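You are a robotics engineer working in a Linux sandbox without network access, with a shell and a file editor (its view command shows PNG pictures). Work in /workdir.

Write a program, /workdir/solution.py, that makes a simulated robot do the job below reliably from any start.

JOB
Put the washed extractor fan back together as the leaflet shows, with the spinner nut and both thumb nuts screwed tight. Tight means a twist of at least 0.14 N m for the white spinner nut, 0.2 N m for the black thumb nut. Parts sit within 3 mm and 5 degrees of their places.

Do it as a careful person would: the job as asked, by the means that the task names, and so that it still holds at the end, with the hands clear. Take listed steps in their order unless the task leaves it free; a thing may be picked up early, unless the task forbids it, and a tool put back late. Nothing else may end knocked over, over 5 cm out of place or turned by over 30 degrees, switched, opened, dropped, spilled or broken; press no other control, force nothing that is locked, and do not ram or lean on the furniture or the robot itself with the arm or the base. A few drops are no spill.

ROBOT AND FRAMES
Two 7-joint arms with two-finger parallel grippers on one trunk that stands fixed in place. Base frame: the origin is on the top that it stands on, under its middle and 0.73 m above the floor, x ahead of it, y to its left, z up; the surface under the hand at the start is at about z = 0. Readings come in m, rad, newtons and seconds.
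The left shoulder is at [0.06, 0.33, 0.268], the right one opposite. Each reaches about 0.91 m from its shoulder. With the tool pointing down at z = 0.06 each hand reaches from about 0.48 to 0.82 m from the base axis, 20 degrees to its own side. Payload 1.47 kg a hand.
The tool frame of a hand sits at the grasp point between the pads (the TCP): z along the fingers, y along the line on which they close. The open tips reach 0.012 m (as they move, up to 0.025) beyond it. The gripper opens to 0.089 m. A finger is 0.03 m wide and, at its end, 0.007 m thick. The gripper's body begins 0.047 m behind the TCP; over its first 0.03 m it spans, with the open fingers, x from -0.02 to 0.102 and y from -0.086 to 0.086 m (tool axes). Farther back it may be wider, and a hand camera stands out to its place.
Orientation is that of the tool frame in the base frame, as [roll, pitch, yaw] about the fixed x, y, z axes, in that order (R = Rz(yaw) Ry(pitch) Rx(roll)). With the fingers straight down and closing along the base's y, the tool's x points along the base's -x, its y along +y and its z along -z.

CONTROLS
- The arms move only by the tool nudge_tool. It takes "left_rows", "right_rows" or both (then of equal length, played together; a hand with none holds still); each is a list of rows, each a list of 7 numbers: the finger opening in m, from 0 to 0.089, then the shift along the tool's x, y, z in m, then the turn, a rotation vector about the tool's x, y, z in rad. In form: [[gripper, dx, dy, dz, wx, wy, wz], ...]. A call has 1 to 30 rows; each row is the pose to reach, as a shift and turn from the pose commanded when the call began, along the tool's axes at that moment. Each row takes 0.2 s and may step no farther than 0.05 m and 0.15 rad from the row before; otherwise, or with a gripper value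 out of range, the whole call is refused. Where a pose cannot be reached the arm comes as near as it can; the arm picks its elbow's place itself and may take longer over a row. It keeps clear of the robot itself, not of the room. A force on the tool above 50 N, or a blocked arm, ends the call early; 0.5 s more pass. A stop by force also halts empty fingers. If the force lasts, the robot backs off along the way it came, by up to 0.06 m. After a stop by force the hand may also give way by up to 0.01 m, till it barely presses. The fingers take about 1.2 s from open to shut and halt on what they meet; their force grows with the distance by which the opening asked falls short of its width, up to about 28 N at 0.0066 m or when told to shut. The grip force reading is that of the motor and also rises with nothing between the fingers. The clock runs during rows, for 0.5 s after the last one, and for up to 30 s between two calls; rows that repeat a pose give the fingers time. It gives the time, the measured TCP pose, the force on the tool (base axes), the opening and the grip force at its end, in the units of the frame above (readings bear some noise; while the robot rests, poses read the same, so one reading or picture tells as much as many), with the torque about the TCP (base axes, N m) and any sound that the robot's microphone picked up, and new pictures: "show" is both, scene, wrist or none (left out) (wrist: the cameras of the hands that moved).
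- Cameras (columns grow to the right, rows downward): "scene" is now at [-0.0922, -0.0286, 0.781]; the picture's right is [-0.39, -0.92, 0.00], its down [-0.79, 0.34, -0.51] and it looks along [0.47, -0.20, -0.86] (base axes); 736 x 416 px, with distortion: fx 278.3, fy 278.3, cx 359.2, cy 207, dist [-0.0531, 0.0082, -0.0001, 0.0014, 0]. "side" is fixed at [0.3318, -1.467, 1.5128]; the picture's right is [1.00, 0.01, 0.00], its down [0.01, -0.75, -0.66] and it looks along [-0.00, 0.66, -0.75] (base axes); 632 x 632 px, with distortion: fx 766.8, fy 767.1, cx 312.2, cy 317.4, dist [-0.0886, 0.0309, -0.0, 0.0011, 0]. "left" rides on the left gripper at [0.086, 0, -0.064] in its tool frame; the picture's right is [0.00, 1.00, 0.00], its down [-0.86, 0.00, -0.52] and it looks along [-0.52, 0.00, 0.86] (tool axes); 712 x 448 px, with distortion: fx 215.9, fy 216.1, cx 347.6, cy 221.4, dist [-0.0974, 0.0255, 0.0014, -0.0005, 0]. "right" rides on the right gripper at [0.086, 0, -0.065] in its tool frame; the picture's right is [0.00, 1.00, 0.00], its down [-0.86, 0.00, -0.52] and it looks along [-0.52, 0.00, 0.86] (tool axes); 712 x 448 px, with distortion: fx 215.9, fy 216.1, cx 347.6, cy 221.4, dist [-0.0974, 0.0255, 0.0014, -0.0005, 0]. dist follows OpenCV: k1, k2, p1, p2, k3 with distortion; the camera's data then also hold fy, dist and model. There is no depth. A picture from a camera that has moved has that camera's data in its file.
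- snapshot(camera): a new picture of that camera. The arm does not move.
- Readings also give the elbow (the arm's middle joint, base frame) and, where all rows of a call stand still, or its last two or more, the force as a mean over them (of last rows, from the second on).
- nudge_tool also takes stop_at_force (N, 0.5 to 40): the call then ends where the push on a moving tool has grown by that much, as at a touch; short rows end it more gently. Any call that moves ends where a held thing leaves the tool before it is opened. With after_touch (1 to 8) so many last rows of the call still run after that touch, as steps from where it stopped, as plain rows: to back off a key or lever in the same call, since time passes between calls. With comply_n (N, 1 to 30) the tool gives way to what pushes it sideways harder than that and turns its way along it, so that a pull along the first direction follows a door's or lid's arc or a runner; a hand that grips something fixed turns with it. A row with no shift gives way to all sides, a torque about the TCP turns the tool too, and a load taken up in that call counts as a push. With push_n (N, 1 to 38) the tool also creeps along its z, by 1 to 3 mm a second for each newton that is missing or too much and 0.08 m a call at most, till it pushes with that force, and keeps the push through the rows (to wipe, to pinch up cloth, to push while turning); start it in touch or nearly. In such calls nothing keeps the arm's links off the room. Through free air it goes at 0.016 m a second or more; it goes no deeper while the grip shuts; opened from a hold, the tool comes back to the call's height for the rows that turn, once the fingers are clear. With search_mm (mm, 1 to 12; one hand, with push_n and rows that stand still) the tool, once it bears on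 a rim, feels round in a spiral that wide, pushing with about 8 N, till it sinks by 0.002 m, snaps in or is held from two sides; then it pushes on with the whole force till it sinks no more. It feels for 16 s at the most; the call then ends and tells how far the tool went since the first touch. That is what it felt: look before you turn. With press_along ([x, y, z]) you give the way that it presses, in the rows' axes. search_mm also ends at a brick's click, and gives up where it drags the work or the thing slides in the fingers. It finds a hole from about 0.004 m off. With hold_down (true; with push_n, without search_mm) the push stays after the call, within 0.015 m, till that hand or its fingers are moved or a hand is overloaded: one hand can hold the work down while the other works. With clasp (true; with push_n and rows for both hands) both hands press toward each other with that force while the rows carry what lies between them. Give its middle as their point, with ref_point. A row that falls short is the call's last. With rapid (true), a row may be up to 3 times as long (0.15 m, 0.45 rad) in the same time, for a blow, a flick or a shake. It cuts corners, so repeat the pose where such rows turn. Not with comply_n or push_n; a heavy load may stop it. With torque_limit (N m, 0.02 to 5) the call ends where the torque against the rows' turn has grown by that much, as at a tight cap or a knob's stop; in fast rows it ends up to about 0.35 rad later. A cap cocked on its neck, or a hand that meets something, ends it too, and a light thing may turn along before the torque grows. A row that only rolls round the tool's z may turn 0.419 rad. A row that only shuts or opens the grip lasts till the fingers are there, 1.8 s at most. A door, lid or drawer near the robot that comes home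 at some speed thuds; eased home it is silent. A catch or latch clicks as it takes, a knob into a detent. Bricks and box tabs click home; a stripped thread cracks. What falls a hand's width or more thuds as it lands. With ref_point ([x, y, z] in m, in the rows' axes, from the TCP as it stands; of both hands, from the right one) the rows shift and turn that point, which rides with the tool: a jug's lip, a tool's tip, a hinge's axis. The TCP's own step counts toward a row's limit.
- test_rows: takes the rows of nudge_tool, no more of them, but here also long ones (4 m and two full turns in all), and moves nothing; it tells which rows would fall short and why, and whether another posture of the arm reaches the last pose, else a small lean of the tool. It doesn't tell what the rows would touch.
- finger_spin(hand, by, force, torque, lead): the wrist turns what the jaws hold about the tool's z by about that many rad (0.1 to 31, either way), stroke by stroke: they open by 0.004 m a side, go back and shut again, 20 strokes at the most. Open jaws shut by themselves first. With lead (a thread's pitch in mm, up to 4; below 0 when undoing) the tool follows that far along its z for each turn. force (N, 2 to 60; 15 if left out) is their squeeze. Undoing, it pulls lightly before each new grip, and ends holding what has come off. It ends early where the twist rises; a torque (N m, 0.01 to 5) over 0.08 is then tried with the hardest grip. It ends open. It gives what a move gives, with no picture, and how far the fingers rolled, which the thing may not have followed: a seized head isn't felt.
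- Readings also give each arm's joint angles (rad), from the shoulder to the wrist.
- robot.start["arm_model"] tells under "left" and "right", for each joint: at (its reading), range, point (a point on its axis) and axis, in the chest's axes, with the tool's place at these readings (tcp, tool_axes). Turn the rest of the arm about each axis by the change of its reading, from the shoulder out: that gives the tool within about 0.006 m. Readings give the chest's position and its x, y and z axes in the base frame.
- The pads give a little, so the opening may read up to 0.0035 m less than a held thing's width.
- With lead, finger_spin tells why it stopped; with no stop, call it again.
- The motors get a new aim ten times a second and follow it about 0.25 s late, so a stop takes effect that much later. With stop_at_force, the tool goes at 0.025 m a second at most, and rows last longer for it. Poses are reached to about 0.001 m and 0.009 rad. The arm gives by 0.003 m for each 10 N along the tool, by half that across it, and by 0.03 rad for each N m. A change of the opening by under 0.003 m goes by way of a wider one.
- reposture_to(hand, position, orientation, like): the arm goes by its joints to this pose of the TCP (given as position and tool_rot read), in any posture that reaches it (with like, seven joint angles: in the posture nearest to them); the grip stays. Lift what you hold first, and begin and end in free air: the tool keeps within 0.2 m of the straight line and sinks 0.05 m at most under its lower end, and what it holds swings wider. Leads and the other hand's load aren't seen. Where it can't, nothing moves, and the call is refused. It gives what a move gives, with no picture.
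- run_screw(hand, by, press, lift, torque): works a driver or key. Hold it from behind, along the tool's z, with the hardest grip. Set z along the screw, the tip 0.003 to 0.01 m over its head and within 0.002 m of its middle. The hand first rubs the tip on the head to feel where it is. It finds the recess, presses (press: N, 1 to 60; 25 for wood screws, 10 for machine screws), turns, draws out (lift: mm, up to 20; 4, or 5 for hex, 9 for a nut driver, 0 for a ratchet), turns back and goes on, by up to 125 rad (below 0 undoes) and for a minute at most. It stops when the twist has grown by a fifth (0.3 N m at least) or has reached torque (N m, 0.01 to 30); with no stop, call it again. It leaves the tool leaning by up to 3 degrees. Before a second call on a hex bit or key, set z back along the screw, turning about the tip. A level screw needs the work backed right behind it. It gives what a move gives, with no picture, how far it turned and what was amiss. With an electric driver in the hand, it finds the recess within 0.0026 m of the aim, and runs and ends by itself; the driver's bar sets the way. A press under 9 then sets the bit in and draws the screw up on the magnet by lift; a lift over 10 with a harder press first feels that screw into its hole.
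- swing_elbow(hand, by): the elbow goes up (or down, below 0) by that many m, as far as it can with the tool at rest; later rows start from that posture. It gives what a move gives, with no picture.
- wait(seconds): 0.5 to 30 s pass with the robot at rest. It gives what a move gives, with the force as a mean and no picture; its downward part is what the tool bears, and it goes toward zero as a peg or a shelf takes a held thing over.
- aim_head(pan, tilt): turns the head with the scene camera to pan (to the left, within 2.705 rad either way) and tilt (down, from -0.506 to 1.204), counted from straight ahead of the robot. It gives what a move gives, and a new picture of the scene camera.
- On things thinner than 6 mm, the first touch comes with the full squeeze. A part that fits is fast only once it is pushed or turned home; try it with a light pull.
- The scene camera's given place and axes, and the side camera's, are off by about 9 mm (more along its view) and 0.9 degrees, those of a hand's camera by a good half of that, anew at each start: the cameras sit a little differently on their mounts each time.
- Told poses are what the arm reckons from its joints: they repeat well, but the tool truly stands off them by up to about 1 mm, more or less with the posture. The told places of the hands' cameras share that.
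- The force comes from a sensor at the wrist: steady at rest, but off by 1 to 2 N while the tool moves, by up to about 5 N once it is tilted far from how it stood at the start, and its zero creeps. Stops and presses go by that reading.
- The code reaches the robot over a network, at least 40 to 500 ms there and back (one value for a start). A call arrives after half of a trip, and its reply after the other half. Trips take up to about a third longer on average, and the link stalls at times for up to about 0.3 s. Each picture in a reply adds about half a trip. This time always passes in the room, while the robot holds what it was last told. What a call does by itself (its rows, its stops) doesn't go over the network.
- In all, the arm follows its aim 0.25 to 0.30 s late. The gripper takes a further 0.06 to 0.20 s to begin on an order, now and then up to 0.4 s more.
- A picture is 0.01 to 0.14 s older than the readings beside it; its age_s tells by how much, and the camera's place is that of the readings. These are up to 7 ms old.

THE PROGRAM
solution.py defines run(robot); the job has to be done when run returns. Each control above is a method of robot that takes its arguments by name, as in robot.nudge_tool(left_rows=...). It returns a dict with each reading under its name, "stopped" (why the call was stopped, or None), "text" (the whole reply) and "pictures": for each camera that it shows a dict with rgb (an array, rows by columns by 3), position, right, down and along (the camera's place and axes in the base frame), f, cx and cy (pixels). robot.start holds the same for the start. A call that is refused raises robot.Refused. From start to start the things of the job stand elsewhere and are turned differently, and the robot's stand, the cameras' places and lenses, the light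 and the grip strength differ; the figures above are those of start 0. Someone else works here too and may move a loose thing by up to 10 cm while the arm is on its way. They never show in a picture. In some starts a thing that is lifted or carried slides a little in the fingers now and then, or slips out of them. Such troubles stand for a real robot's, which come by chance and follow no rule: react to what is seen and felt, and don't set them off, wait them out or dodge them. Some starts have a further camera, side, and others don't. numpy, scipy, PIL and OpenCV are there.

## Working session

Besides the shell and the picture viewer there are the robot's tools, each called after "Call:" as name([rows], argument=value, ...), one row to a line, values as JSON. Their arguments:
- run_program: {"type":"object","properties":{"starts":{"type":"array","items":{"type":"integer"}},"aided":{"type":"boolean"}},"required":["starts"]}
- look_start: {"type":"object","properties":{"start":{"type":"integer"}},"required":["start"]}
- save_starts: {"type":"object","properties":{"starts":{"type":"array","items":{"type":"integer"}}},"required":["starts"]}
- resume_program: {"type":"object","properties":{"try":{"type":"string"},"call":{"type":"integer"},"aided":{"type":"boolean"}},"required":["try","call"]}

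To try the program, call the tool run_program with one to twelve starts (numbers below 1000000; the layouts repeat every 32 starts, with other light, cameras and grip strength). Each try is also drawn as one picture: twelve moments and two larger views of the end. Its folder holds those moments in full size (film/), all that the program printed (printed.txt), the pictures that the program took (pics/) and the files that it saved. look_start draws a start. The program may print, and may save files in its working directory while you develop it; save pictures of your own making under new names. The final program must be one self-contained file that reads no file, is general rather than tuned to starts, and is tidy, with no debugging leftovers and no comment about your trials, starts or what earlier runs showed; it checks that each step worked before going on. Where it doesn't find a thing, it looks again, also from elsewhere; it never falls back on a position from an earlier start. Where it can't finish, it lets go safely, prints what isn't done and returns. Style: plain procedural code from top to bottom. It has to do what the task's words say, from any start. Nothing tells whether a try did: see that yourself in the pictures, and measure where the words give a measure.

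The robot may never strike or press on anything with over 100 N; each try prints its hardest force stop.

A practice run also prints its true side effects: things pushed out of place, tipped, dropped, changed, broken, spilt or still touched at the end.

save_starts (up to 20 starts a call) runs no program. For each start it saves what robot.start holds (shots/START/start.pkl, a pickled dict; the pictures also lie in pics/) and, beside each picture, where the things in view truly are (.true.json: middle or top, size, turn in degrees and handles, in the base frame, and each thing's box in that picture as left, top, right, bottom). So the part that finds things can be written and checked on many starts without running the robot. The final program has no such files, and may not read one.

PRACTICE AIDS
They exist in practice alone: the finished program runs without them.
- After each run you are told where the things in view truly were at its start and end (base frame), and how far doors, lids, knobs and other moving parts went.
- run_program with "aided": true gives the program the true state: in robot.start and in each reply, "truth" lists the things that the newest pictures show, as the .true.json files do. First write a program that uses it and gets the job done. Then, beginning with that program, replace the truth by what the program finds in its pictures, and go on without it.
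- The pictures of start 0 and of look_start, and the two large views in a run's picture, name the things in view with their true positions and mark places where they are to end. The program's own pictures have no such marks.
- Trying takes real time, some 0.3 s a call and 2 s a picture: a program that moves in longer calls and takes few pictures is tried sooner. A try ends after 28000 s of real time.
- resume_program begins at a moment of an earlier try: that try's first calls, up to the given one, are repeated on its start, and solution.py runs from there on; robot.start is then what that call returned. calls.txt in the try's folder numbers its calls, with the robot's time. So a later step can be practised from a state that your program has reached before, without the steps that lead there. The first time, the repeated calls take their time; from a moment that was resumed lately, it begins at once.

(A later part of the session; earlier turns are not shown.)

View /workdir/v/a.png

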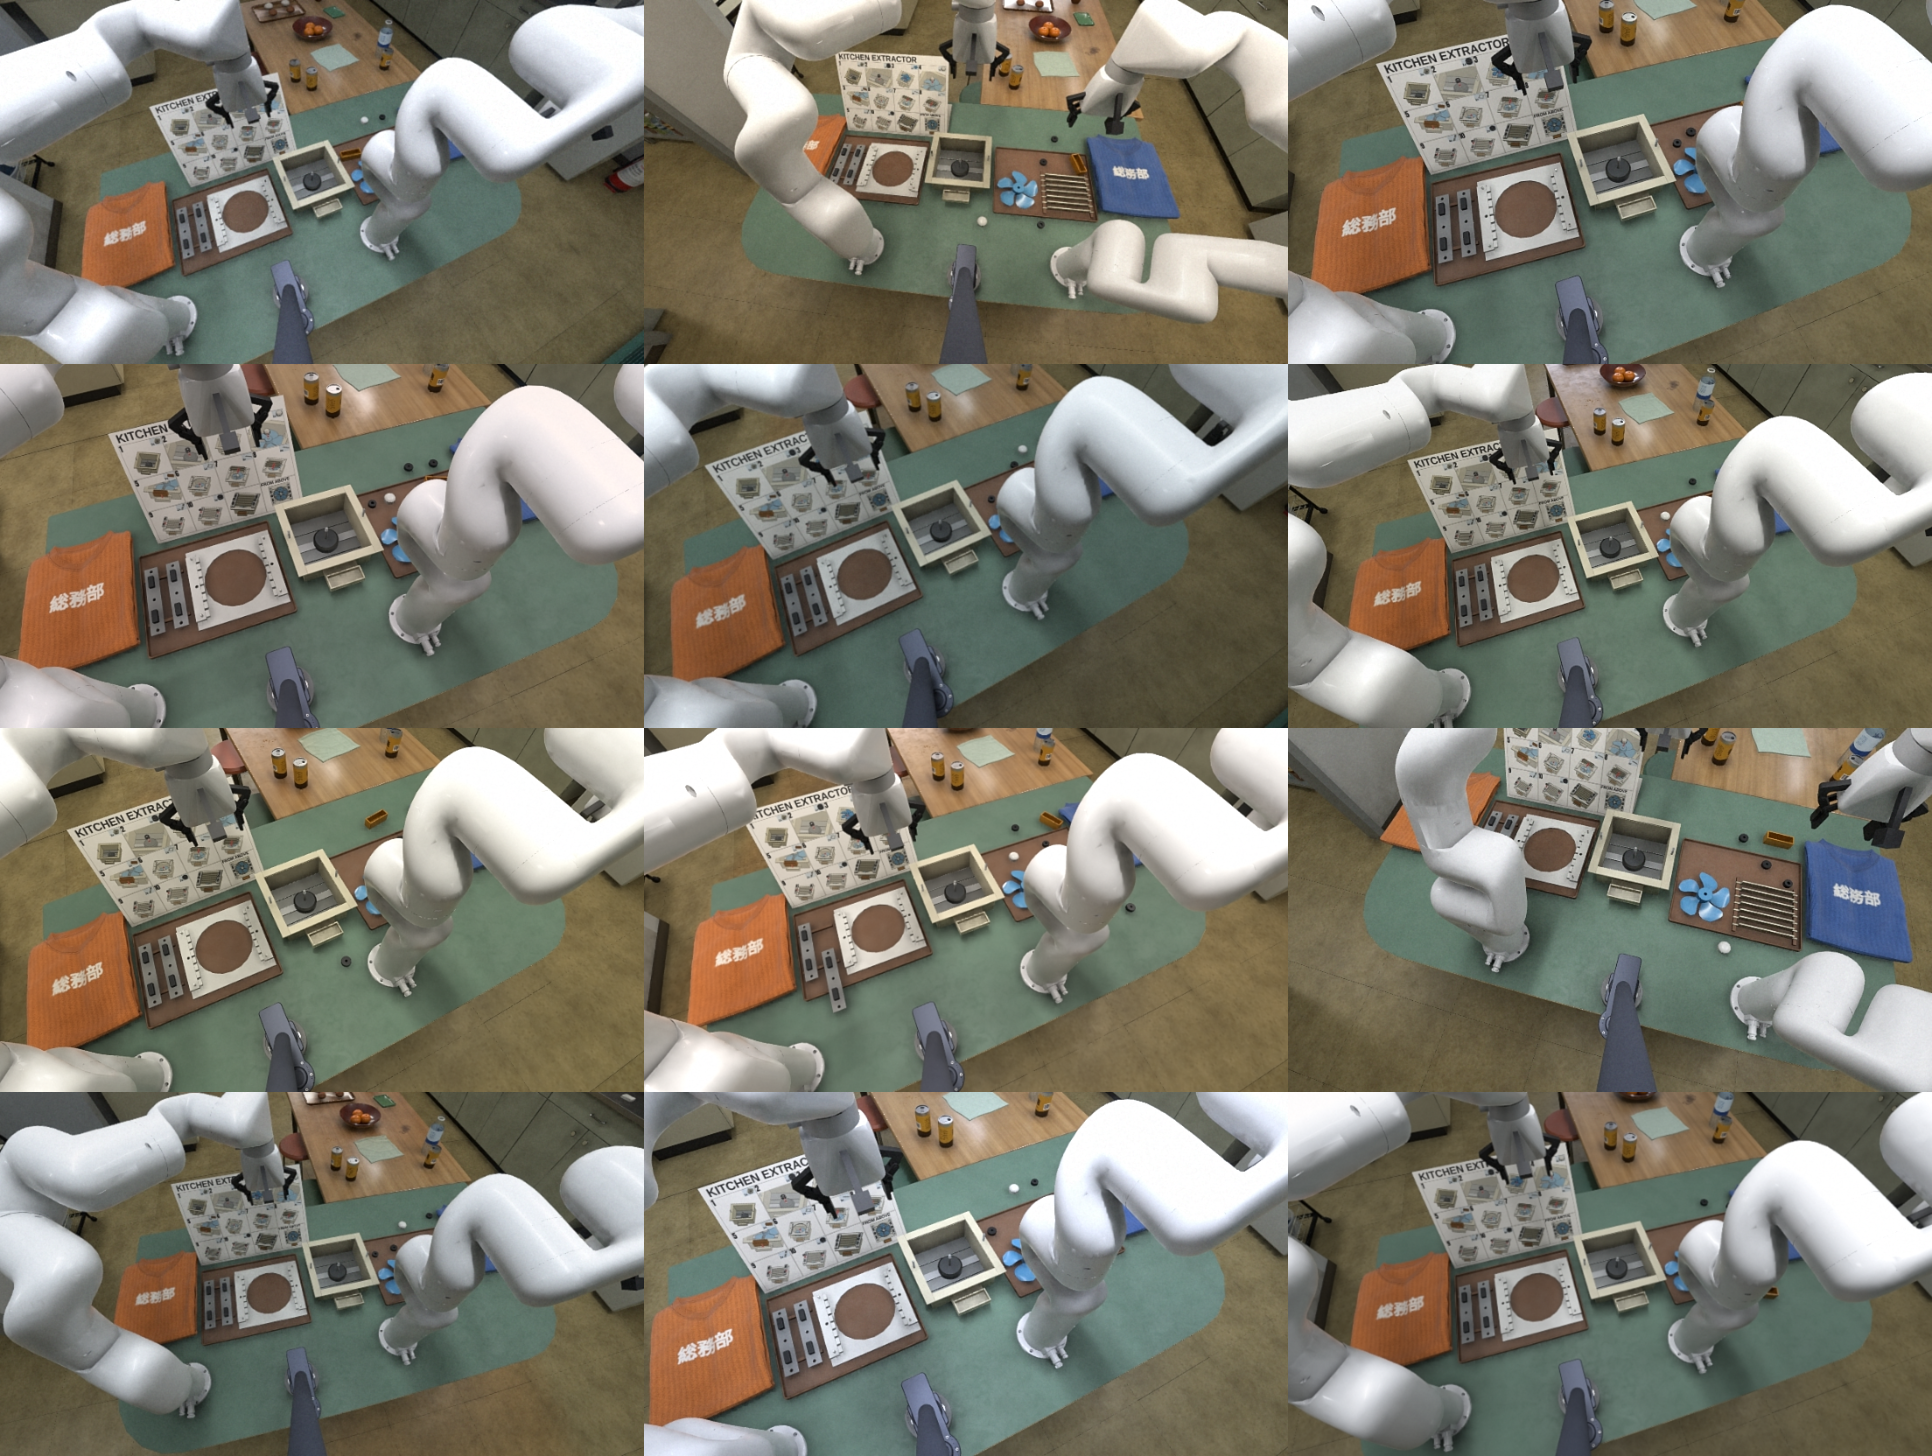

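```bash
cd /workdir; cat > tools/summ.py <<'E'
import pickle,json,glob,numpy as np
ab={'black shaft collar':'col','black thumb nut':'tn','blue propeller':'prop','extractor fan frame':'fr','orange oil trap':'oil','silver clamp bar':'bar','white front panel':'pan','white spinner nut':'sp','cream louvre slat':'sl'}
for s in range(32):
    d=pickle.load(open(f'shots/{s}/start.pkl','rb'))
    th={}
    for f in glob.glob(f'shots/{s}/pics/*.true.json'):
        for t in json.load(open(f))['things']:
            th[(t['name'],tuple(t['centre']))]=t
    out=f'{s}:'
    sl=[t for k,t in sorted(th.items()) if 'slat' in k[0]]
    for k,t in sorted(th.items()):
        if 'slat' in k[0]: continue
        c=[int(round(x*1000)) for x in t['centre']]
        out+=f" {ab.get(t['name'],t['name'])}({c[0]},{c[1]}"+(f",{t['yaw']:.0f}" if ab.get(t['name']) in('fr','pan','bar','prop','oil') else '')+(f" T{t['tilt']}" if t['tilt'] else '')+')'
    out+=f" sl{len(sl)}"+str([(int(t['centre'][0]*1000),int(t['centre'][1]*1000),int(t['yaw'])) for t in (sl[0],sl[-1])]).replace(' ','')
    dx=np.diff([t['centre'][0] for t in sl])
    if abs(dx-.022).max()>.002: out+=' IRREG'
    print(out)
E
python3 tools/summ.py; python3 -c "
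import pickle
for s in range(32):
    d=pickle.load(open(f'shots/{s}/start.pkl','rb'))
    print(s,d['left_position'],d['right_position'],[ (c,p['f'],p['cx'],p['cy'],p['rgb'].shape[:2]) for c,p in d['pictures'].items() if c in('left','right')], d['left_joint angles'][-1], d['right_joint angles'][-1])
"
```

```text
0: col(156,-462) tn(399,-516) prop(266,-415,-90) fr(301,-201,-90) oil(376,-384,82) bar(308,203,-90) bar(308,259,-90) pan(308,54,-90) sp(526,-532) sl7[(202,-590,-90),(334,-590,-90)]
1: col(191,-243) tn(563,-320) prop(316,-165,-90) fr(357,50,-90) oil(440,-394,16) bar(358,453,-90) bar(358,509,-90) pan(358,304,-90) sp(182,-45) sl7[(252,-340,-90),(384,-340,-90)]
2: col(363,-389) tn(385,-442) prop(266,-415,-90) fr(307,-200,-90) oil(390,-637,178) bar(304,208,-92) bar(306,264,-92) pan(298,59,-92) sp(129,-532) sl7[(202,-590,-90),(334,-590,-90)]
3: col(403,-370) tn(498,-537) prop(266,-415,-90) fr(307,-200,-90) oil(404,-585,-111) bar(308,203,-90) bar(308,259,-90) pan(308,54,-90) sp(403,-425) sl7[(202,-590,-90),(334,-590,-90)]
4: col(368,-400) tn(461,-547) prop(266,-415,-90) fr(307,-200,-90) oil(389,-626,-143) bar(308,203,-90) bar(308,259,-90) pan(308,54,-90) sp(511,-614) sl7[(202,-590,-90),(334,-590,-90)]
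5: col(132,-458) tn(510,-595) prop(266,-415,-90) fr(307,-200,-90) oil(405,-625,-90) bar(308,203,-90) bar(308,259,-90) pan(308,54,-90) sp(390,-422) sl7[(202,-590,-90),(334,-590,-90)]
6: col(386,-480) tn(118,-224) prop(266,-415,-90) fr(307,-200,-90) oil(526,-562,101) bar(306,208,-91) bar(307,264,-91) pan(303,59,-91) sp(133,-523) sl7[(202,-590,-90),(334,-590,-90)]
7: col(453,-571) tn(564,-509) prop(316,-415,-90) fr(357,-200,-90) oil(541,-645,-154) bar(249,204,-89 T1) bar(358,259,-90) pan(358,54,-90) sp(442,-438) sl7[(252,-590,-90),(384,-590,-90)]
8: col(417,-400) tn(463,-334) prop(316,-165,-90) fr(357,50,-90) oil(562,-367,-91) bar(358,453,-90) bar(358,509,-90) pan(358,304,-90) sp(180,-237) sl7[(252,-340,-90),(384,-340,-90)]
9: col(376,-365) tn(513,-663) prop(266,-415,-90) fr(307,-200,-90) oil(384,-622,-94) bar(308,203,-90) bar(308,259,-90) pan(308,54,-90) sp(489,-527) sl7[(202,-590,-90),(334,-590,-90)]
10: col(516,-592) tn(376,-497) prop(266,-415,-90) fr(307,-200,-90) oil(405,-625,-90) bar(308,203,-90) bar(308,259,-90) pan(308,54,-90) sp(516,-513) sl7[(202,-590,-90),(334,-590,-90)]
11: col(473,-677) tn(511,-592) prop(266,-415,-90) fr(307,-200,-90) oil(132,-598,67) bar(308,203,-90) bar(308,259,-90) pan(308,54,-90) sp(138,-501) sl7[(202,-590,-90),(334,-590,-90)]
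12: col(114,-248) tn(367,-492) prop(266,-415,-90) fr(307,-200,-90) oil(65,-527,75) bar(308,203,-90) bar(308,259,-90) pan(308,54,-90) sp(407,-614) sl7[(202,-590,-90),(334,-590,-90)]
13: col(385,-461) tn(506,-602) prop(266,-415,-90) fr(307,-200,-90) oil(394,-625,-33) bar(308,203,-90) bar(308,259,-90) pan(308,54,-90) sp(478,-530) sl7[(202,-590,-90),(334,-590,-90)]
14: col(403,-370) tn(151,-492) prop(266,-415,-90) fr(307,-200,-90) oil(405,-625,-90) bar(305,208,-91) bar(306,264,-91) pan(303,59,-91) sp(134,-396) sl7[(202,-590,-90),(334,-590,-90)]
15: col(375,-558) tn(133,-633) prop(266,-415,-90) fr(307,-200,-90) oil(525,-624,105) bar(308,203,-90) bar(308,259,-90) pan(308,54,-90) sp(403,-425) sl7[(202,-590,-90),(334,-590,-90)]
16: col(557,-496) tn(550,-585) prop(315,-416,-90) fr(357,-200,-90) oil(465,-636,-67) bar(358,203,-90) bar(358,259,-90) pan(358,54,-90) sp(431,-360) sl7[(252,-591,-90),(384,-591,-90)]
17: col(144,-224) tn(406,-653) prop(266,-415,-90) fr(307,-200,-90) oil(130,-601,89) bar(308,203,-90) bar(308,259,-90) pan(308,54,-90) sp(518,-532) sl7[(202,-590,-90),(334,-590,-90)]
18: col(367,-353) tn(69,-508) prop(266,-415,-90) fr(307,-200,-90) oil(404,-542,80) bar(308,203,-90) bar(308,259,-90) pan(308,54,-90) sp(403,-425) sl7[(202,-590,-90),(334,-590,-90)]
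19: col(398,-49) tn(84,-222) prop(266,-115,-90) fr(307,100,-90) oil(391,-284,131) bar(308,503,-90) bar(308,559,-90) pan(308,354,-90) sp(520,-334) sl7[(202,-290,-90),(334,-290,-90)]
20: col(488,-416) tn(503,-355) prop(281,-206,0) fr(307,0,-90) oil(405,-425,-90) bar(308,404,-90) bar(308,460,-90) pan(307,255,-90) sp(145,-147) sl7[(202,-390,-90),(334,-390,-90)]
21: col(372,-350) tn(471,-571) prop(264,-416,-90) fr(307,-200,-90) oil(403,-627,-90) bar(308,203,-90) bar(308,259,-90) pan(308,54,-90) sp(402,-427) sl7[(200,-591,-90),(332,-591,-90)]
22: col(453,-120) tn(474,-352) prop(316,-165,-90) fr(357,50,-90) oil(555,-351,19) bar(357,454,-90) bar(358,510,-90) pan(356,305,-90) sp(433,-180) sl7[(252,-340,-90),(384,-340,-90)]
23: col(425,-97) tn(551,-251) prop(316,-165,-90) fr(357,50,-90) oil(455,-375,-90) bar(358,453,-90) bar(358,509,-90) pan(358,304,-90) sp(139,-134) sl7[(252,-340,-90),(384,-340,-90)]
24: col(375,-358) tn(510,-499) prop(266,-415,-90) fr(307,-200,-90) oil(404,-606,81) bar(308,203,-90) bar(308,259,-90) pan(308,54,-90) sp(403,-425) sl7[(202,-590,-90),(334,-590,-90)]
25: col(453,-370) tn(567,-585) prop(316,-415,-90) fr(357,-200,-90) oil(428,-509,71) bar(358,203,-90) bar(358,259,-90) pan(358,54,-90) sp(453,-425) sl7[(252,-590,-90),(384,-590,-90)]
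26: col(109,-192) tn(370,-512) prop(266,-415,-90) fr(307,-200,-90) oil(507,-635,-131) bar(308,203,-90) bar(308,259,-90) pan(308,54,-90) sp(6,-495) sl7[(202,-590,-90),(334,-590,-90)]
27: col(422,-490) tn(103,-534) prop(316,-415,-90) fr(357,-200,-90) oil(451,-578,-160) bar(358,203,-90) bar(358,259,-90) pan(358,54,-90) sp(453,-425) sl7[(252,-590,-90),(384,-590,-90)]
28: col(415,-641) tn(567,-565) prop(316,-415,-90) fr(357,-200,-90) oil(462,-554,-76) bar(358,203,-90) bar(358,259,-90) pan(358,54,-90) sp(453,-425) sl7[(252,-590,-90),(384,-590,-90)]
29: col(365,-371) tn(403,-590) prop(266,-415,-90) fr(307,-200,-90) oil(509,-651,-78) bar(308,203,-90) bar(308,259,-90) pan(308,54,-90) sp(130,-465) sl7[(202,-590,-90),(334,-590,-90)]
30: col(388,-559) tn(526,-620) prop(266,-415,-90) fr(307,-200,-90) oil(405,-625,-90) bar(308,203,-90) bar(308,259,-90) pan(308,54,-90) sp(146,-455) sl7[(202,-590,-90),(334,-590,-90)]
31: col(118,-1) tn(479,-418) prop(253,-205,-169) fr(307,0,-90) oil(377,-419,92) bar(308,403,-90) bar(308,459,-90) pan(308,254,-90) sp(508,-315) sl7[(202,-390,-90),(334,-390,-90)]
0 [0.3876, -0.0543, 0.3349] [0.068, -0.7311, 0.3309] [('right', 215.9, 347.6, 221.4, (448, 712)), ('left', 215.9, 347.6, 221.4, (448, 712))] -2.272 1.623
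1 [0.4621, 0.0263, 0.3692] [0.3633, -0.2866, 0.3254] [('right', 215.9, 347.6, 221.4, (448, 712)), ('left', 215.9, 347.6, 221.4, (448, 712))] -2.478 -2.433
2 [0.3859, -0.0675, 0.3264] [0.0682, -0.7303, 0.3434] [('right', 215.9, 347.6, 221.4, (448, 712)), ('left', 215.9, 347.6, 221.4, (448, 712))] -2.253 1.597
3 [0.3906, -0.0268, 0.3581] [0.0682, -0.7306, 0.3015] [('right', 215.9, 347.6, 221.4, (448, 712)), ('left', 215.9, 347.6, 221.4, (448, 712))] -2.316 1.627
4 [0.39, -0.0374, 0.3098] [0.0684, -0.7303, 0.3748] [('right', 215.9, 347.6, 221.4, (448, 712)), ('left', 215.9, 347.6, 221.4, (448, 712))] -2.297 1.625
5 [0.4619, -0.0267, 0.2691] [0.0684, -0.7304, 0.2862] [('right', 215.9, 347.6, 221.4, (448, 712)), ('left', 215.9, 347.6, 221.4, (448, 712))] -2.398 1.627
6 [0.3892, -0.0417, 0.3306] [0.068, -0.7301, 0.3355] [('right', 215.9, 347.6, 221.4, (448, 712)), ('left', 215.9, 347.6, 221.4, (448, 712))] -2.292 1.625
7 [0.3868, -0.0564, 0.299] [0.0681, -0.7304, 0.29] [('right', 215.9, 347.6, 221.4, (448, 712)), ('left', 215.9, 347.6, 221.4, (448, 712))] -2.267 1.625
8 [0.547, 0.0354, 0.2683] [0.3379, -0.3159, 0.3486] [('right', 215.9, 347.6, 221.4, (448, 712)), ('left', 215.9, 347.6, 221.4, (448, 712))] -2.459 -2.478
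9 [0.463, -0.008, 0.2977] [0.0684, -0.7303, 0.279] [('right', 215.9, 347.6, 221.4, (448, 712)), ('left', 215.9, 347.6, 221.4, (448, 712))] -2.426 1.606
10 [0.3193, -0.0326, 0.3747] [0.0685, -0.7303, 0.3439] [('right', 215.9, 347.6, 221.4, (448, 712)), ('left', 215.9, 347.6, 221.4, (448, 712))] -2.217 1.595
11 [0.4628, -0.0101, 0.3246] [0.0682, -0.7304, 0.3422] [('right', 215.9, 347.6, 221.4, (448, 712)), ('left', 215.9, 347.6, 221.4, (448, 712))] -2.424 1.625
12 [0.4626, -0.0065, 0.2966] [0.0686, -0.7311, 0.3157] [('right', 215.9, 347.6, 221.4, (448, 712)), ('left', 215.9, 347.6, 221.4, (448, 712))] -2.426 1.597
13 [0.3175, -0.0439, 0.3738] [0.0682, -0.7306, 0.2984] [('right', 215.9, 347.6, 221.4, (448, 712)), ('left', 215.9, 347.6, 221.4, (448, 712))] -2.197 1.627
14 [0.391, -0.0256, 0.3564] [0.0683, -0.7302, 0.3709] [('right', 215.9, 347.6, 221.4, (448, 712)), ('left', 215.9, 347.6, 221.4, (448, 712))] -2.316 1.595
15 [0.3895, -0.0342, 0.3052] [0.0689, -0.7302, 0.3324] [('right', 215.9, 347.6, 221.4, (448, 712)), ('left', 215.9, 347.6, 221.4, (448, 712))] -2.3 1.597
16 [0.3851, -0.0699, 0.3489] [0.0685, -0.7305, 0.3083] [('right', 215.9, 347.6, 221.4, (448, 712)), ('left', 215.9, 347.6, 221.4, (448, 712))] -2.243 1.595
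17 [0.3877, -0.0595, 0.2909] [0.0682, -0.7302, 0.3494] [('right', 215.9, 347.6, 221.4, (448, 712)), ('left', 215.9, 347.6, 221.4, (448, 712))] -2.262 1.599
18 [0.3168, -0.0494, 0.3748] [0.0684, -0.7303, 0.3529] [('right', 215.9, 347.6, 221.4, (448, 712)), ('left', 215.9, 347.6, 221.4, (448, 712))] -2.171 1.597
19 [0.3839, 0.0782, 0.3617] [0.4043, -0.2258, 0.3111] [('right', 215.9, 347.6, 221.4, (448, 712)), ('left', 215.9, 347.6, 221.4, (448, 712))] -2.475 -2.417
20 [0.4984, -0.0061, 0.3125] [0.3374, -0.3168, 0.3595] [('right', 215.9, 347.6, 221.4, (448, 712)), ('left', 215.9, 347.6, 221.4, (448, 712))] -2.428 -2.487
21 [0.3196, -0.0236, 0.3752] [0.0685, -0.7302, 0.3674] [('right', 215.9, 347.6, 221.4, (448, 712)), ('left', 215.9, 347.6, 221.4, (448, 712))] -2.258 1.595
22 [0.3177, 0.041, 0.3751] [0.4965, -0.3523, 0.2673] [('right', 215.9, 347.6, 221.4, (448, 712)), ('left', 215.9, 347.6, 221.4, (448, 712))] -2.327 -2.581
23 [0.3827, 0.0826, 0.3575] [0.3695, -0.2792, 0.3265] [('right', 215.9, 347.6, 221.4, (448, 712)), ('left', 215.9, 347.6, 221.4, (448, 712))] -2.471 -2.435
24 [0.3883, -0.0495, 0.2916] [0.0683, -0.7304, 0.3751] [('right', 215.9, 347.6, 221.4, (448, 712)), ('left', 215.9, 347.6, 221.4, (448, 712))] -2.279 1.595
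25 [0.3895, -0.0428, 0.2862] [0.0689, -0.7303, 0.3535] [('right', 215.9, 347.6, 221.4, (448, 712)), ('left', 215.9, 347.6, 221.4, (448, 712))] -2.29 1.597
26 [0.3179, -0.0404, 0.3757] [0.0691, -0.7306, 0.3307] [('right', 215.9, 347.6, 221.4, (448, 712)), ('left', 215.9, 347.6, 221.4, (448, 712))] -2.187 1.627
27 [0.5135, -0.0115, 0.2657] [0.0681, -0.7303, 0.2941] [('right', 215.9, 347.6, 221.4, (448, 712)), ('left', 215.9, 347.6, 221.4, (448, 712))] -2.416 1.597
28 [0.4548, -0.0862, 0.2883] [0.0683, -0.7301, 0.3751] [('right', 215.9, 347.6, 221.4, (448, 712)), ('left', 215.9, 347.6, 221.4, (448, 712))] -2.309 1.597
29 [0.4623, -0.0119, 0.3601] [0.0681, -0.7304, 0.3244] [('right', 215.9, 347.6, 221.4, (448, 712)), ('left', 215.9, 347.6, 221.4, (448, 712))] -2.416 1.597
30 [0.3839, -0.0774, 0.3115] [0.0683, -0.7309, 0.3581] [('right', 215.9, 347.6, 221.4, (448, 712)), ('left', 215.9, 347.6, 221.4, (448, 712))] -2.22 1.6
31 [0.4619, -0.0296, 0.3024] [0.0837, -0.7299, 0.28] [('right', 215.9, 347.6, 221.4, (448, 712)), ('left', 215.9, 347.6, 221.4, (448, 712))] -2.381 1.628
```

```bash
cd /workdir; cat > tools/cam.py <<'E'
import numpy as np, cv2, json, pickle
def K(p): return np.array([[p['f'],0,p['cx']],[0,p.get('fy',p['f']),p['cy']],[0,0,1.]])
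def Rc(p): return np.array([p['right'],p['down'],p['along']],float)
def ray(p,uv):
    uv=np.asarray(uv,float).reshape(-1,1,2)
    n=cv2.undistortPointsIter(uv,K(p),np.array(p['dist'],float),None,None,(3,50,1e-9)).reshape(-1,2)
    d=np.c_[n,np.ones(len(n))]@Rc(p)
    return d/np.linalg.norm(d,axis=1,keepdims=True)
def onz(p,uv,z):
    d=ray(p,uv); o=np.array(p['position'])
    return o+d*((z-o[2])/d[:,2])[:,None]
def proj(p,X):
    X=np.asarray(X,float); sh=X.shape[:-1]
    c=(X.reshape(-1,3)-np.array(p['position']))@Rc(p).T
    x=c[:,0]/c[:,2]; y=c[:,1]/c[:,2]; r=x*x+y*y
    k1,k2,p1,p2,k3=p['dist']
    g=1+k1*r+k2*r*r+k3*r**3
    u=x*g+2*p1*x*y+p2*(r+2*x*x); v=y*g+p1*(r+2*y*y)+2*p2*x*y
    return np.stack([p['f']*u+p['cx'],p.get('fy',p['f'])*v+p['cy']],-1).reshape(*sh,2)
def tri(ps,uvs):
    A=np.zeros((3,3));b=np.zeros(3)
    for p,uv in zip(ps,uvs):
        d=ray(p,uv)[0]; M=np.eye(3)-np.outer(d,d); A+=M; b+=M@np.array(p['position'])
    return np.linalg.solve(A,b)
def load(path):
    p=json.load(open(path.replace('.png','.json'))); p['rgb']=cv2.imread(path)[:,:,::-1].copy(); return p
def ortho(p,x0,x1,y0,y1,z,res):
    xs=np.arange(x1,x0,-res); ys=np.arange(y1,y0,-res)
    X=np.stack([*np.meshgrid(xs,ys,indexing='ij'),np.full((len(xs),len(ys)),z)],-1)
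    uv=proj(p,X).astype(np.float32)
    return cv2.remap(p['rgb'],uv[...,0],uv[...,1],cv2.INTER_CUBIC)
def save(name,rgb): cv2.imwrite(name,np.ascontiguousarray(rgb[:,:,::-1]))
E
python3 -c "
import sys; sys.path.insert(0,'tools')
from cam import *
a=load('shots/0/pics/000_scene.png'); b=load('shots/0/pics/000_side.png')
print(onz(a,[[214,213],[330,175]],0.0))
print(tri([a,b],[[172,122],[424,160]]),tri([a,b],[[315,84],[438,238]]))
save('v/a.png',cv2.resize(b['rgb'][190:530,220:460],None,fx=4,fy=4,interpolation=cv2.INTER_CUBIC))
"
```

```text
[[ 0.49354964  0.23886501  0.        ]
 [ 0.48910822 -0.16330453  0.        ]]
[0.62349275 0.21253696 0.26174729] [ 0.60128603 -0.1731313   0.30189392]
```

View /workdir/v/a.png

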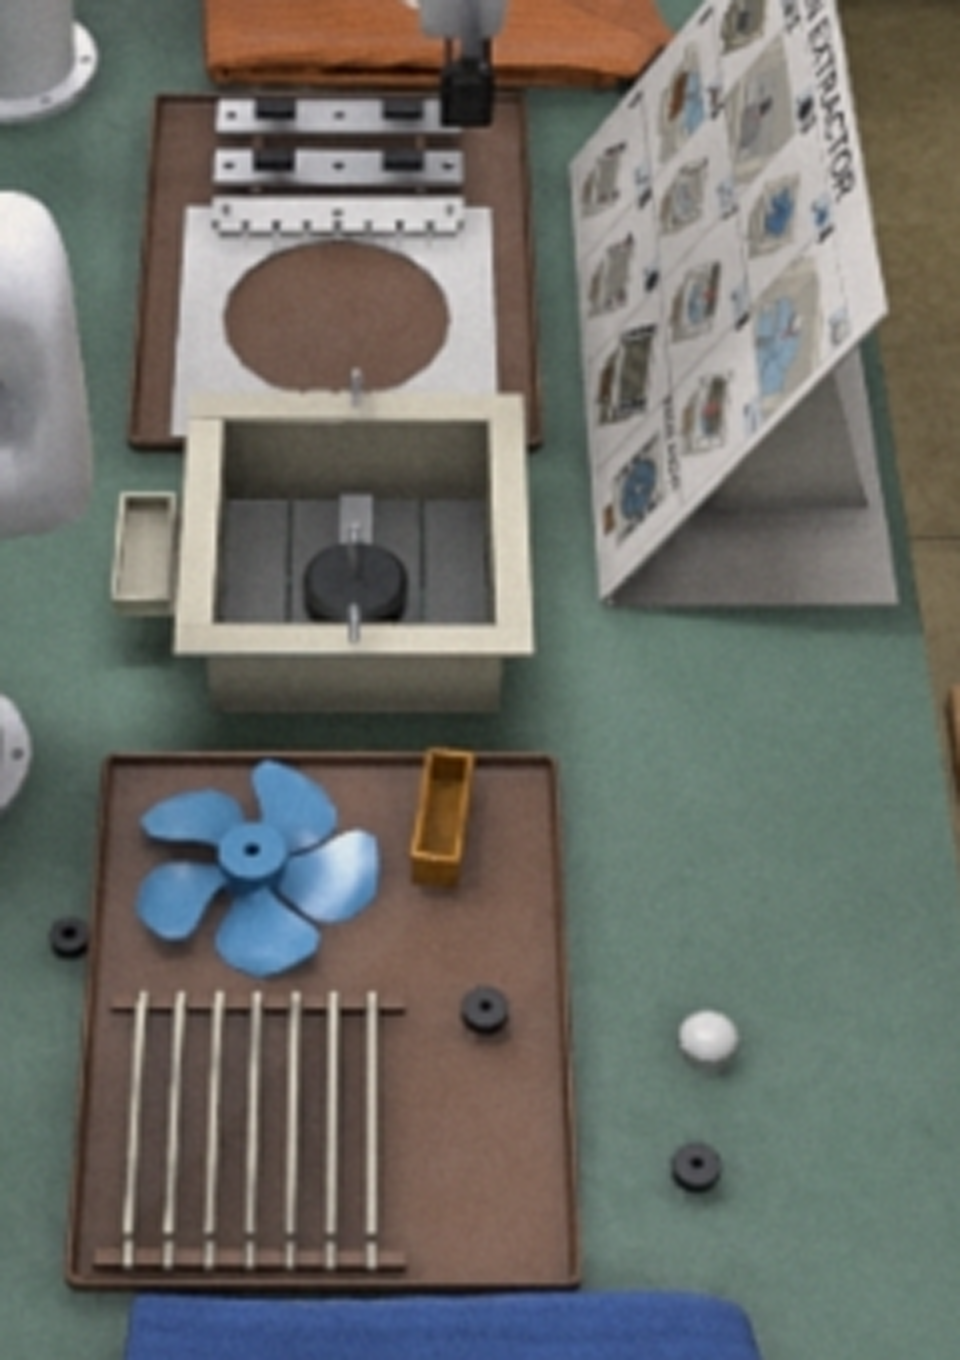

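```bash
cd /workdir; cat > tools/lib0.py <<'E'
import numpy as np, cv2, pickle
from scipy.spatial.transform import Rotation as Rot
S={}
def pose(h):
    r=S['r']
    return np.array(r[h+'_position'],float), Rot.from_euler('xyz',r[h+'_tool_rot']).as_matrix()
def down(yaw=0.,pitch=0.,roll=0.):
    return Rot.from_euler('z',yaw).as_matrix()@Rot.from_euler('y',-pitch).as_matrix()@Rot.from_euler('x',roll).as_matrix()@np.diag([-1.,1,-1])
def goto(h,p,R=None,g=None,step=0.04,rstep=0.13,show='none',**kw):
    robot=S['robot']
    for k in range(6):
        p0,R0=pose(h)
        if R is None: R=R0
        if g is None: g=S['g'][h]
        S['g'][h]=g
        d=R0.T@(np.array(p)-p0); w=Rot.from_matrix(R0.T@R).as_rotvec()
        n=max(1,int(np.ceil(max(np.linalg.norm(d)/step,np.linalg.norm(w)/rstep))))
        m=min(n,30)
        rows=[[g,*(d*(i+1)/n),*(w*(i+1)/n)] for i in range(m)]
        S['r']=robot.nudge_tool(**{h+'_rows':[[float(x) for x in r] for r in rows]},show=show if m==n else 'none',**kw)
        if m==n or S['r']['stopped']: break
    p1,R1=pose(h)
    print('goto',h,np.round(p,4),'err mm',np.round((p1-p)*1000,1),'rot',np.round(Rot.from_matrix(R1@R.T).as_rotvec(),4),'F',S['r'][h+'_ft_force'],'gap',S['r'][h+'_finger_gap'],S['r']['stopped'],'t',S['r']['time_s'])
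    return S['r']
def init(robot):
    S['robot']=robot; S['r']=robot.start; S['g']={h:min(0.089,robot.start[h+'_finger_gap']) for h in('left','right')}
def snap(c):
    r=S['robot'].snapshot(camera=c)
    return r['pictures'][c]
E
cat tools/lib0.py > solution.py; cat >> solution.py <<'E'
def run(robot):
    init(robot)
    R=down(0,0.75)
    goto('left',[0.40,-0.05,0.33],R)
    print(S['r']['text'])
    for z,x in((0.30,0.50),(0.22,0.465),(0.16,0.44)):
        for y in ((-0.11,-0.015,0.08,0.175) if z!=0.22 else (0.175,0.08,-0.015,-0.11)):
            if z==0.16 and y<-0.05: y=-0.03
            goto('left',[x,y,z+(0.06 if z==0.16 else 0.02)],R)
            r=robot.snapshot(camera='left')
    print(r.keys(), r['text'])
E
```

```text
(no output)
```

Call:
run_program(starts=[0], aided=true)

```text
start 0: the program ran to its end; ended at 17 s after 25 calls; force stops 0; side effects: none; picture: runs/003_start0/film.png
truly, at the start (base frame, m): extractor fan frame middle [0.301, -0.201, 0.057], turned -90.0 degrees; black shaft collar middle [0.156, -0.462, 0.006], turned -16.0 degrees; blue propeller middle [0.266, -0.415, 0.017], turned -90.0 degrees; orange oil trap middle [0.376, -0.384, 0.019], turned 82.0 degrees; white front panel middle [0.308, 0.054, 0.015], turned -90.0 degrees; cream louvre slat middle [0.202, -0.59, 0.014], turned -90.0 degrees; cream louvre slat middle [0.224, -0.59, 0.014], turned -90.0 degrees; cream louvre slat middle [0.246, -0.59, 0.014], turned -90.0 degrees; cream louvre slat middle [0.268, -0.59, 0.014], turned -90.0 degrees; cream louvre slat middle [0.29, -0.59, 0.014], turned -90.0 degrees; cream louvre slat middle [0.312, -0.59, 0.014], turned -90.0 degrees; cream louvre slat middle [0.334, -0.59, 0.014],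 turned -90.0 degrees; silver clamp bar middle [0.308, 0.259, 0.02], turned -90.0 degrees; silver clamp bar middle [0.308, 0.203, 0.02], turned -90.0 degrees; white spinner nut middle [0.526, -0.532, 0.01], turned -6.0 degrees; black thumb nut middle [0.399, -0.516, 0.012], turned 44.0 degrees
truly, at the end (base frame, m): extractor fan frame middle [0.301, -0.201, 0.057], turned -90.0 degrees; black shaft collar middle [0.156, -0.462, 0.006], turned -16.0 degrees; blue propeller middle [0.266, -0.415, 0.017], turned -90.0 degrees; orange oil trap middle [0.376, -0.384, 0.019], turned 82.0 degrees; white front panel middle [0.308, 0.054, 0.015], turned -90.0 degrees; cream louvre slat middle [0.202, -0.59, 0.014], turned -90.0 degrees; cream louvre slat middle [0.224, -0.59, 0.014], turned -90.0 degrees; cream louvre slat middle [0.246, -0.59, 0.014], turned -90.0 degrees; cream louvre slat middle [0.268, -0.59, 0.014], turned -90.0 degrees; cream louvre slat middle [0.29, -0.59, 0.014], turned -90.0 degrees; cream louvre slat middle [0.312, -0.59, 0.014], turned -90.0 degrees; cream louvre slat middle [0.334, -0.59, 0.014], turned -90.0 degrees; silver clamp bar middle [0.308, 0.259, 0.02], turned -90.0 degrees; silver clamp bar middle [0.308, 0.203, 0.02], turned -90.0 degrees; white spinner nut middle [0.526, -0.532, 0.01], turned -6.0 degrees; black thumb nut middle [0.399, -0.516, 0.012], turned 44.0 degrees
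 0.4  -0.05  0.33] err mm [ 0.2  0.  -0.3] rot [ 0.0012  0.001  -0.0005] F [0.3, -0.7, -0.8] gap 0.0889 None t 1.8
time_s: 1.8
left_position: [0.4002, -0.05, 0.3297]
left_tool_rot: [3.14, 0.749, 3.14]
left_ft_force: [0.3, -0.7, -0.8]
left_moment: [0.01, -0.03, 0.04]
left_finger_gap: 0.0889
left_grip_force: 0.1
left_joint angles: [0.826, -0.178, 0.223, 2.142, -0.78, 0.92, -1.681]
left_elbow: [0.0501, 0.323, 0.5651]
right_position: [0.068, -0.7312, 0.3309]
right_tool_rot: [-3.14, -0.002, -3.14]
right_ft_force: [0.0, 0.0, -0.2]
right_moment: [0.0, 0.0, 0.0]
right_finger_gap: 0.0889
right_grip_force: 0.0
right_joint angles: [-1.386, -0.269, -0.141, 2.023, -0.04, 1.384, 1.623]
right_elbow: [0.048, -0.304, 0.564]
left joints allow a turn about the tool's z of: [1.396, -4.712]
chest position: [-0.0001, 0.0, 0.2681]
chest axes: [[1.0, 0.0, 0.0], [0.0, 1.0, 0.0], [0.0, 0.0, 1.0]]
head pan, tilt: [-0.4, 1.04]
goto left [ 0.5  -0.11  0.32] err mm [ 0.2 -0.3 -0.2] rot [0.0012 0.     0.0017] F [0.5, -0.4, -0.8] gap 0.0889 None t 3.1
goto left [ 0.5   -0.015  0.32 ] err mm [-0.5  0.4  0.4] rot [-0.0012 -0.002  -0.0007] F [0.5, -0.6, -0.5] gap 0.0889 None t 4.4
goto left [0.5  0.08 0.32] err mm [ 0.5  0.1 -0.3] rot [-0.0012 -0.002  -0.0007] F [0.4, -0.5, -0.9] gap 0.0889 None t 5.7
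goto left [0.5   0.175 0.32 ] err mm [ 0.2 -0.4 -0.7] rot [-0.0012 -0.002  -0.0007] F [0.2, -0.9, -0.7] gap 0.0889 None t 6.9
goto left [0.465 0.175 0.24 ] err mm [-1.1 -0.1  0.7] rot [0.0026 0.005  0.0028] F [0.3, -0.5, -0.5] gap 0.0889 None t 8.2
goto left [0.465 0.08  0.24 ] err mm [ 0.6 -0.2  0.3] rot [-0.0012  0.     -0.0027] F [0.0, -0.5, -0.8] gap 0.0889 None t 9.4
goto left [ 0.465 -0.015  0.24 ] err mm [-0.2  0.  -0.3] rot [-0.0012  0.001   0.0045] F [-0.4, -0.1, -1.0] gap 0.0889 None t 10.8
goto left [ 0.465 -0.11   0.24 ] err mm [-0.3  0.1  0.2] rot [-0.0012  0.001  -0.0015] F [0.3, -0.3, -0.5] gap 0.0889 None t 12.1
goto left [ 0.44 -0.03  0.22] err mm [-0.3  0.9  0.8] rot [-0.0034 -0.002  -0.0037] F [0.1, -0.6, -0.8] gap 0.0889 None t 13.3
goto left [ 0.44  -0.015  0.22 ] err mm [ 0.5 -0.4 -1. ] rot [ 0.0063 -0.004   0.0043] F [0.6, -0.6, -0.9] gap 0.0889 None t 14.2
goto left [0.44 0.08 0.22] err mm [-0.1  0.   0. ] rot [-0.0012  0.005  -0.0067] F [0.2, -0.5, -0.5] gap 0.0889 None t 15.7
goto left [0.44  0.175 0.22 ] err mm [-0.3  0.9  0.9] rot [-0.0026 -0.006  -0.0009] F [-0.1, -0.8, -0.4] gap 0.0889 None t 16.9
dict_keys(['stopped', 'text', 'taken', 'truth', 'pictures']) taken
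```

```bash
cd /workdir; ls runs/003_start0 runs/003_start0/pics; python3 -c "
import sys,glob; sys.path.insert(0,'tools')
from cam import *
fs=sorted(glob.glob('runs/003_start0/pics/*left.png'))[-12:]
ims=[cv2.imread(f)[::-1,::-1] for f in fs]
cv2.imwrite('v/a.png',np.vstack([np.hstack(ims[i*2:i*2+2]) for i in range(3)]))
"
```

```text
runs/003_start0:
calls.txt
film
film.png
pics
printed.txt
solution.py

runs/003_start0/pics:
000_left.json
000_left.png
000_right.json
000_right.png
000_scene.json
000_scene.png
000_side.json
000_side.png
003_left.json
003_left.png
005_left.json
005_left.png
008_left.json
008_left.png
010_left.json
010_left.png
012_left.json
012_left.png
014_left.json
014_left.png
017_left.json
017_left.png
019_left.json
019_left.png
021_left.json
021_left.png
023_left.json
023_left.png
025_left.json
025_left.png
028_left.json
028_left.png
```

View /workdir/v/a.png

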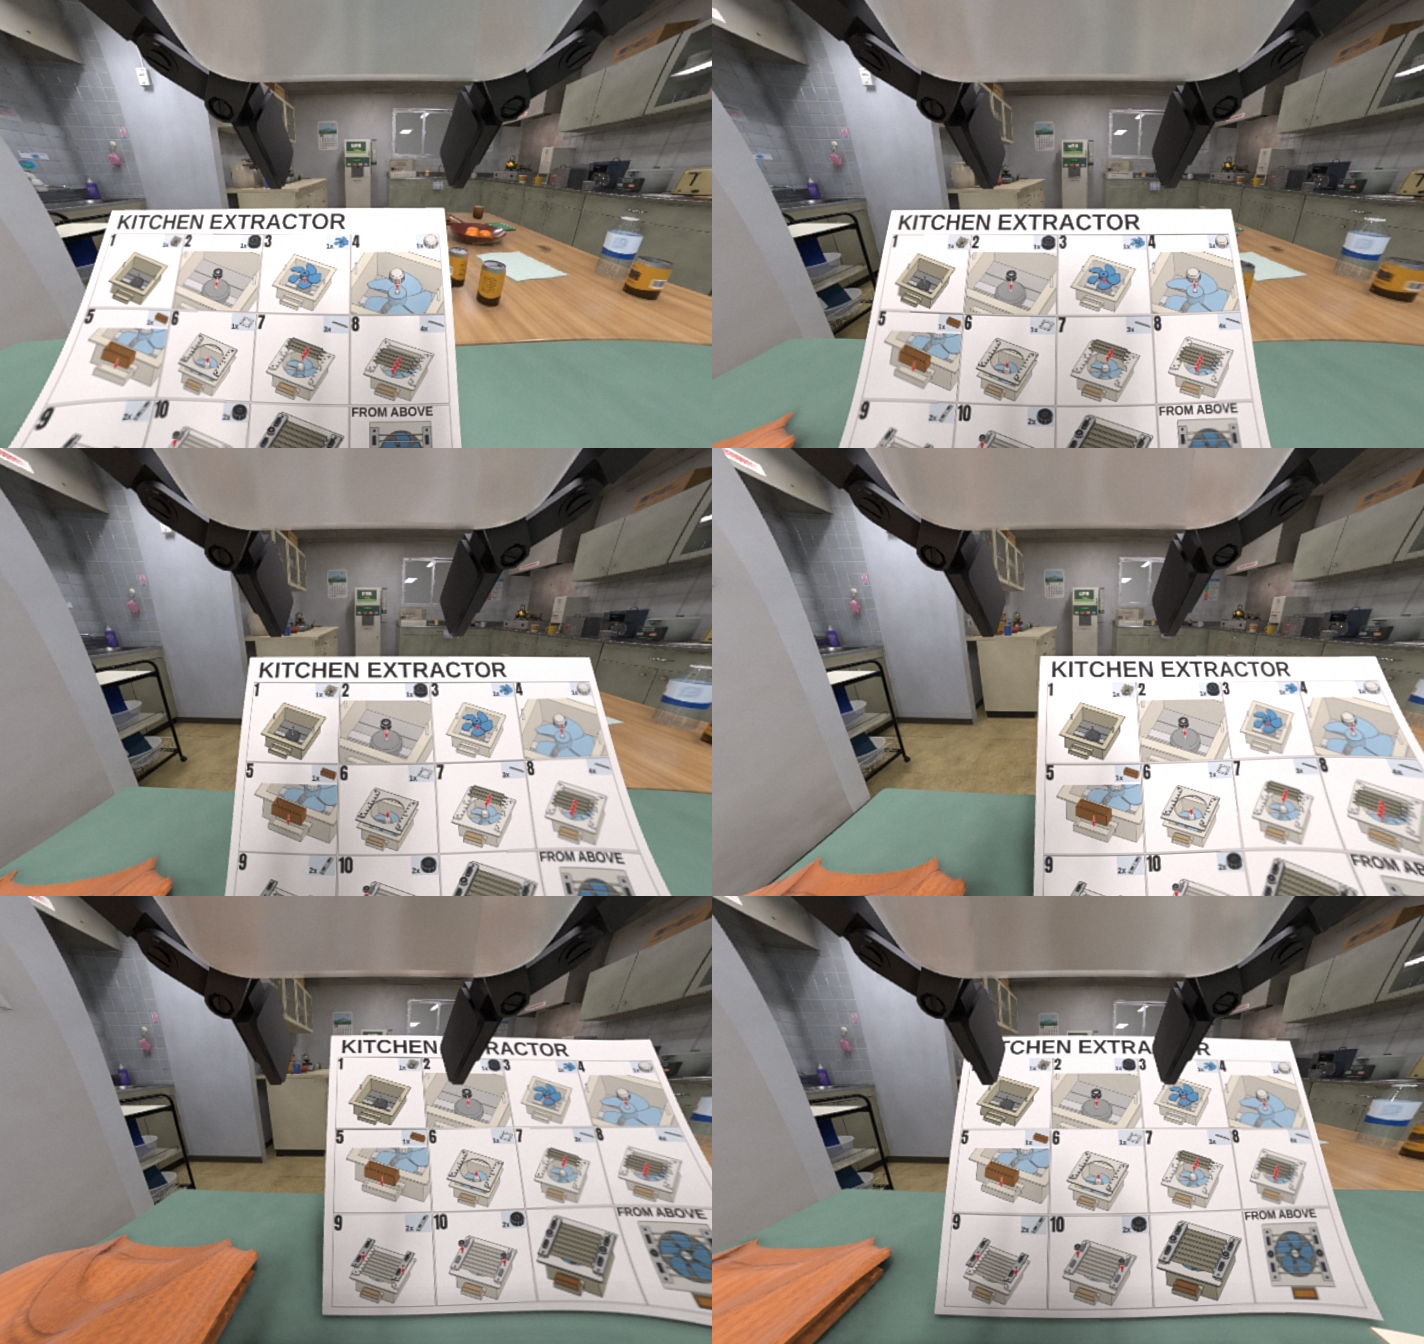

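```bash
cd /workdir; python3 -c "
import sys,glob; sys.path.insert(0,'tools')
from cam import *
fs=sorted(glob.glob('runs/003_start0/pics/*left.png'))[-12:]
P=[load(f) for f in fs]
f=lambda u,v,i:[711-(u-712*(i%2)),447-(v-448*(i//2))]
print(tri([P[0],P[1],P[2],P[3]],[f(110,211,0),f(890,211,1),f(249,658,2),f(1040,657,3)]))
print(tri([P[0],P[1],P[2],P[3]],[f(444,208,0),f(1232,208,1),f(589,657,2),f(1378,657,3)]))
print(tri([P[4],P[5]],[f(323,1314,4),f(935,1314,5)]))
"
```

```text
[0.64127912 0.2165541  0.25673509]
[ 0.63923872 -0.20357656  0.26018959]
[ 0.49089424  0.21394113 -0.00164955]
```

```bash
cd /workdir; cat tools/lib0.py > solution.py; cat >> solution.py <<'E'
def cam_at(h,c,R):
    return goto(h,np.array(c)-R@np.array([0.086,0,-0.064]),R)
def run(robot):
    init(robot)
    R=down(0,0.95)
    n=np.array([-0.866,0,0.5]); up=np.array([0.5,0,0.866])
    goto('left',[0.42,-0.05,0.33],R)
    for i,(s,d) in enumerate(((0.22,0.105),(0.135,0.105),(0.06,0.115))):
        ys=[-0.14,-0.045,0.055,0.155]
        if i%2: ys=ys[::-1]
        if i==2: ys=[-0.03,0.055,0.155]
        for y in ys:
            if i==1 and y<-0.1: y=-0.11
            cam_at('left',np.array([0.491,y,0])+up*s+n*d,R)
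            snap('left')
        if i==1: cam_at('left',np.array([0.491,-0.03,0])+up*s+n*d,R)
    goto('left',[0.40,0.15,0.25],R)
    R=down()
    # panel and bars
    for p in ([0.36,0.23,0.12],[0.40,0.23,0.06],[0.33,0.23,0.06],[0.36,0.15,0.06],[0.33,0.14,0.06],[0.39,0.14,0.06],[0.36,0.05,0.12],[0.38,0.02,0.16],[0.38,-0.1,0.19],[0.38,-0.2,0.19],[0.30,-0.2,0.19]):
        goto('left',p,R); snap('left')
    goto('left',[0.3,0.2,0.3],R)
    goto('right',[0.33,-0.6,0.25],R)
    print(S['r']['text'])
    for p in ([0.33,-0.59,0.10],[0.33,-0.52,0.05],[0.33,-0.66,0.05],[0.33,-0.43,0.07],[0.44,-0.41,0.07],[0.45,-0.52,0.04],[0.57,-0.56,0.04],[0.45,-0.56,0.1],[0.22,-0.5,0.1],[0.22,-0.48,0.04]):
        goto('right',p,R); snap('right')
    print(S['r']['text'])
E
```

```text
(no output)
```

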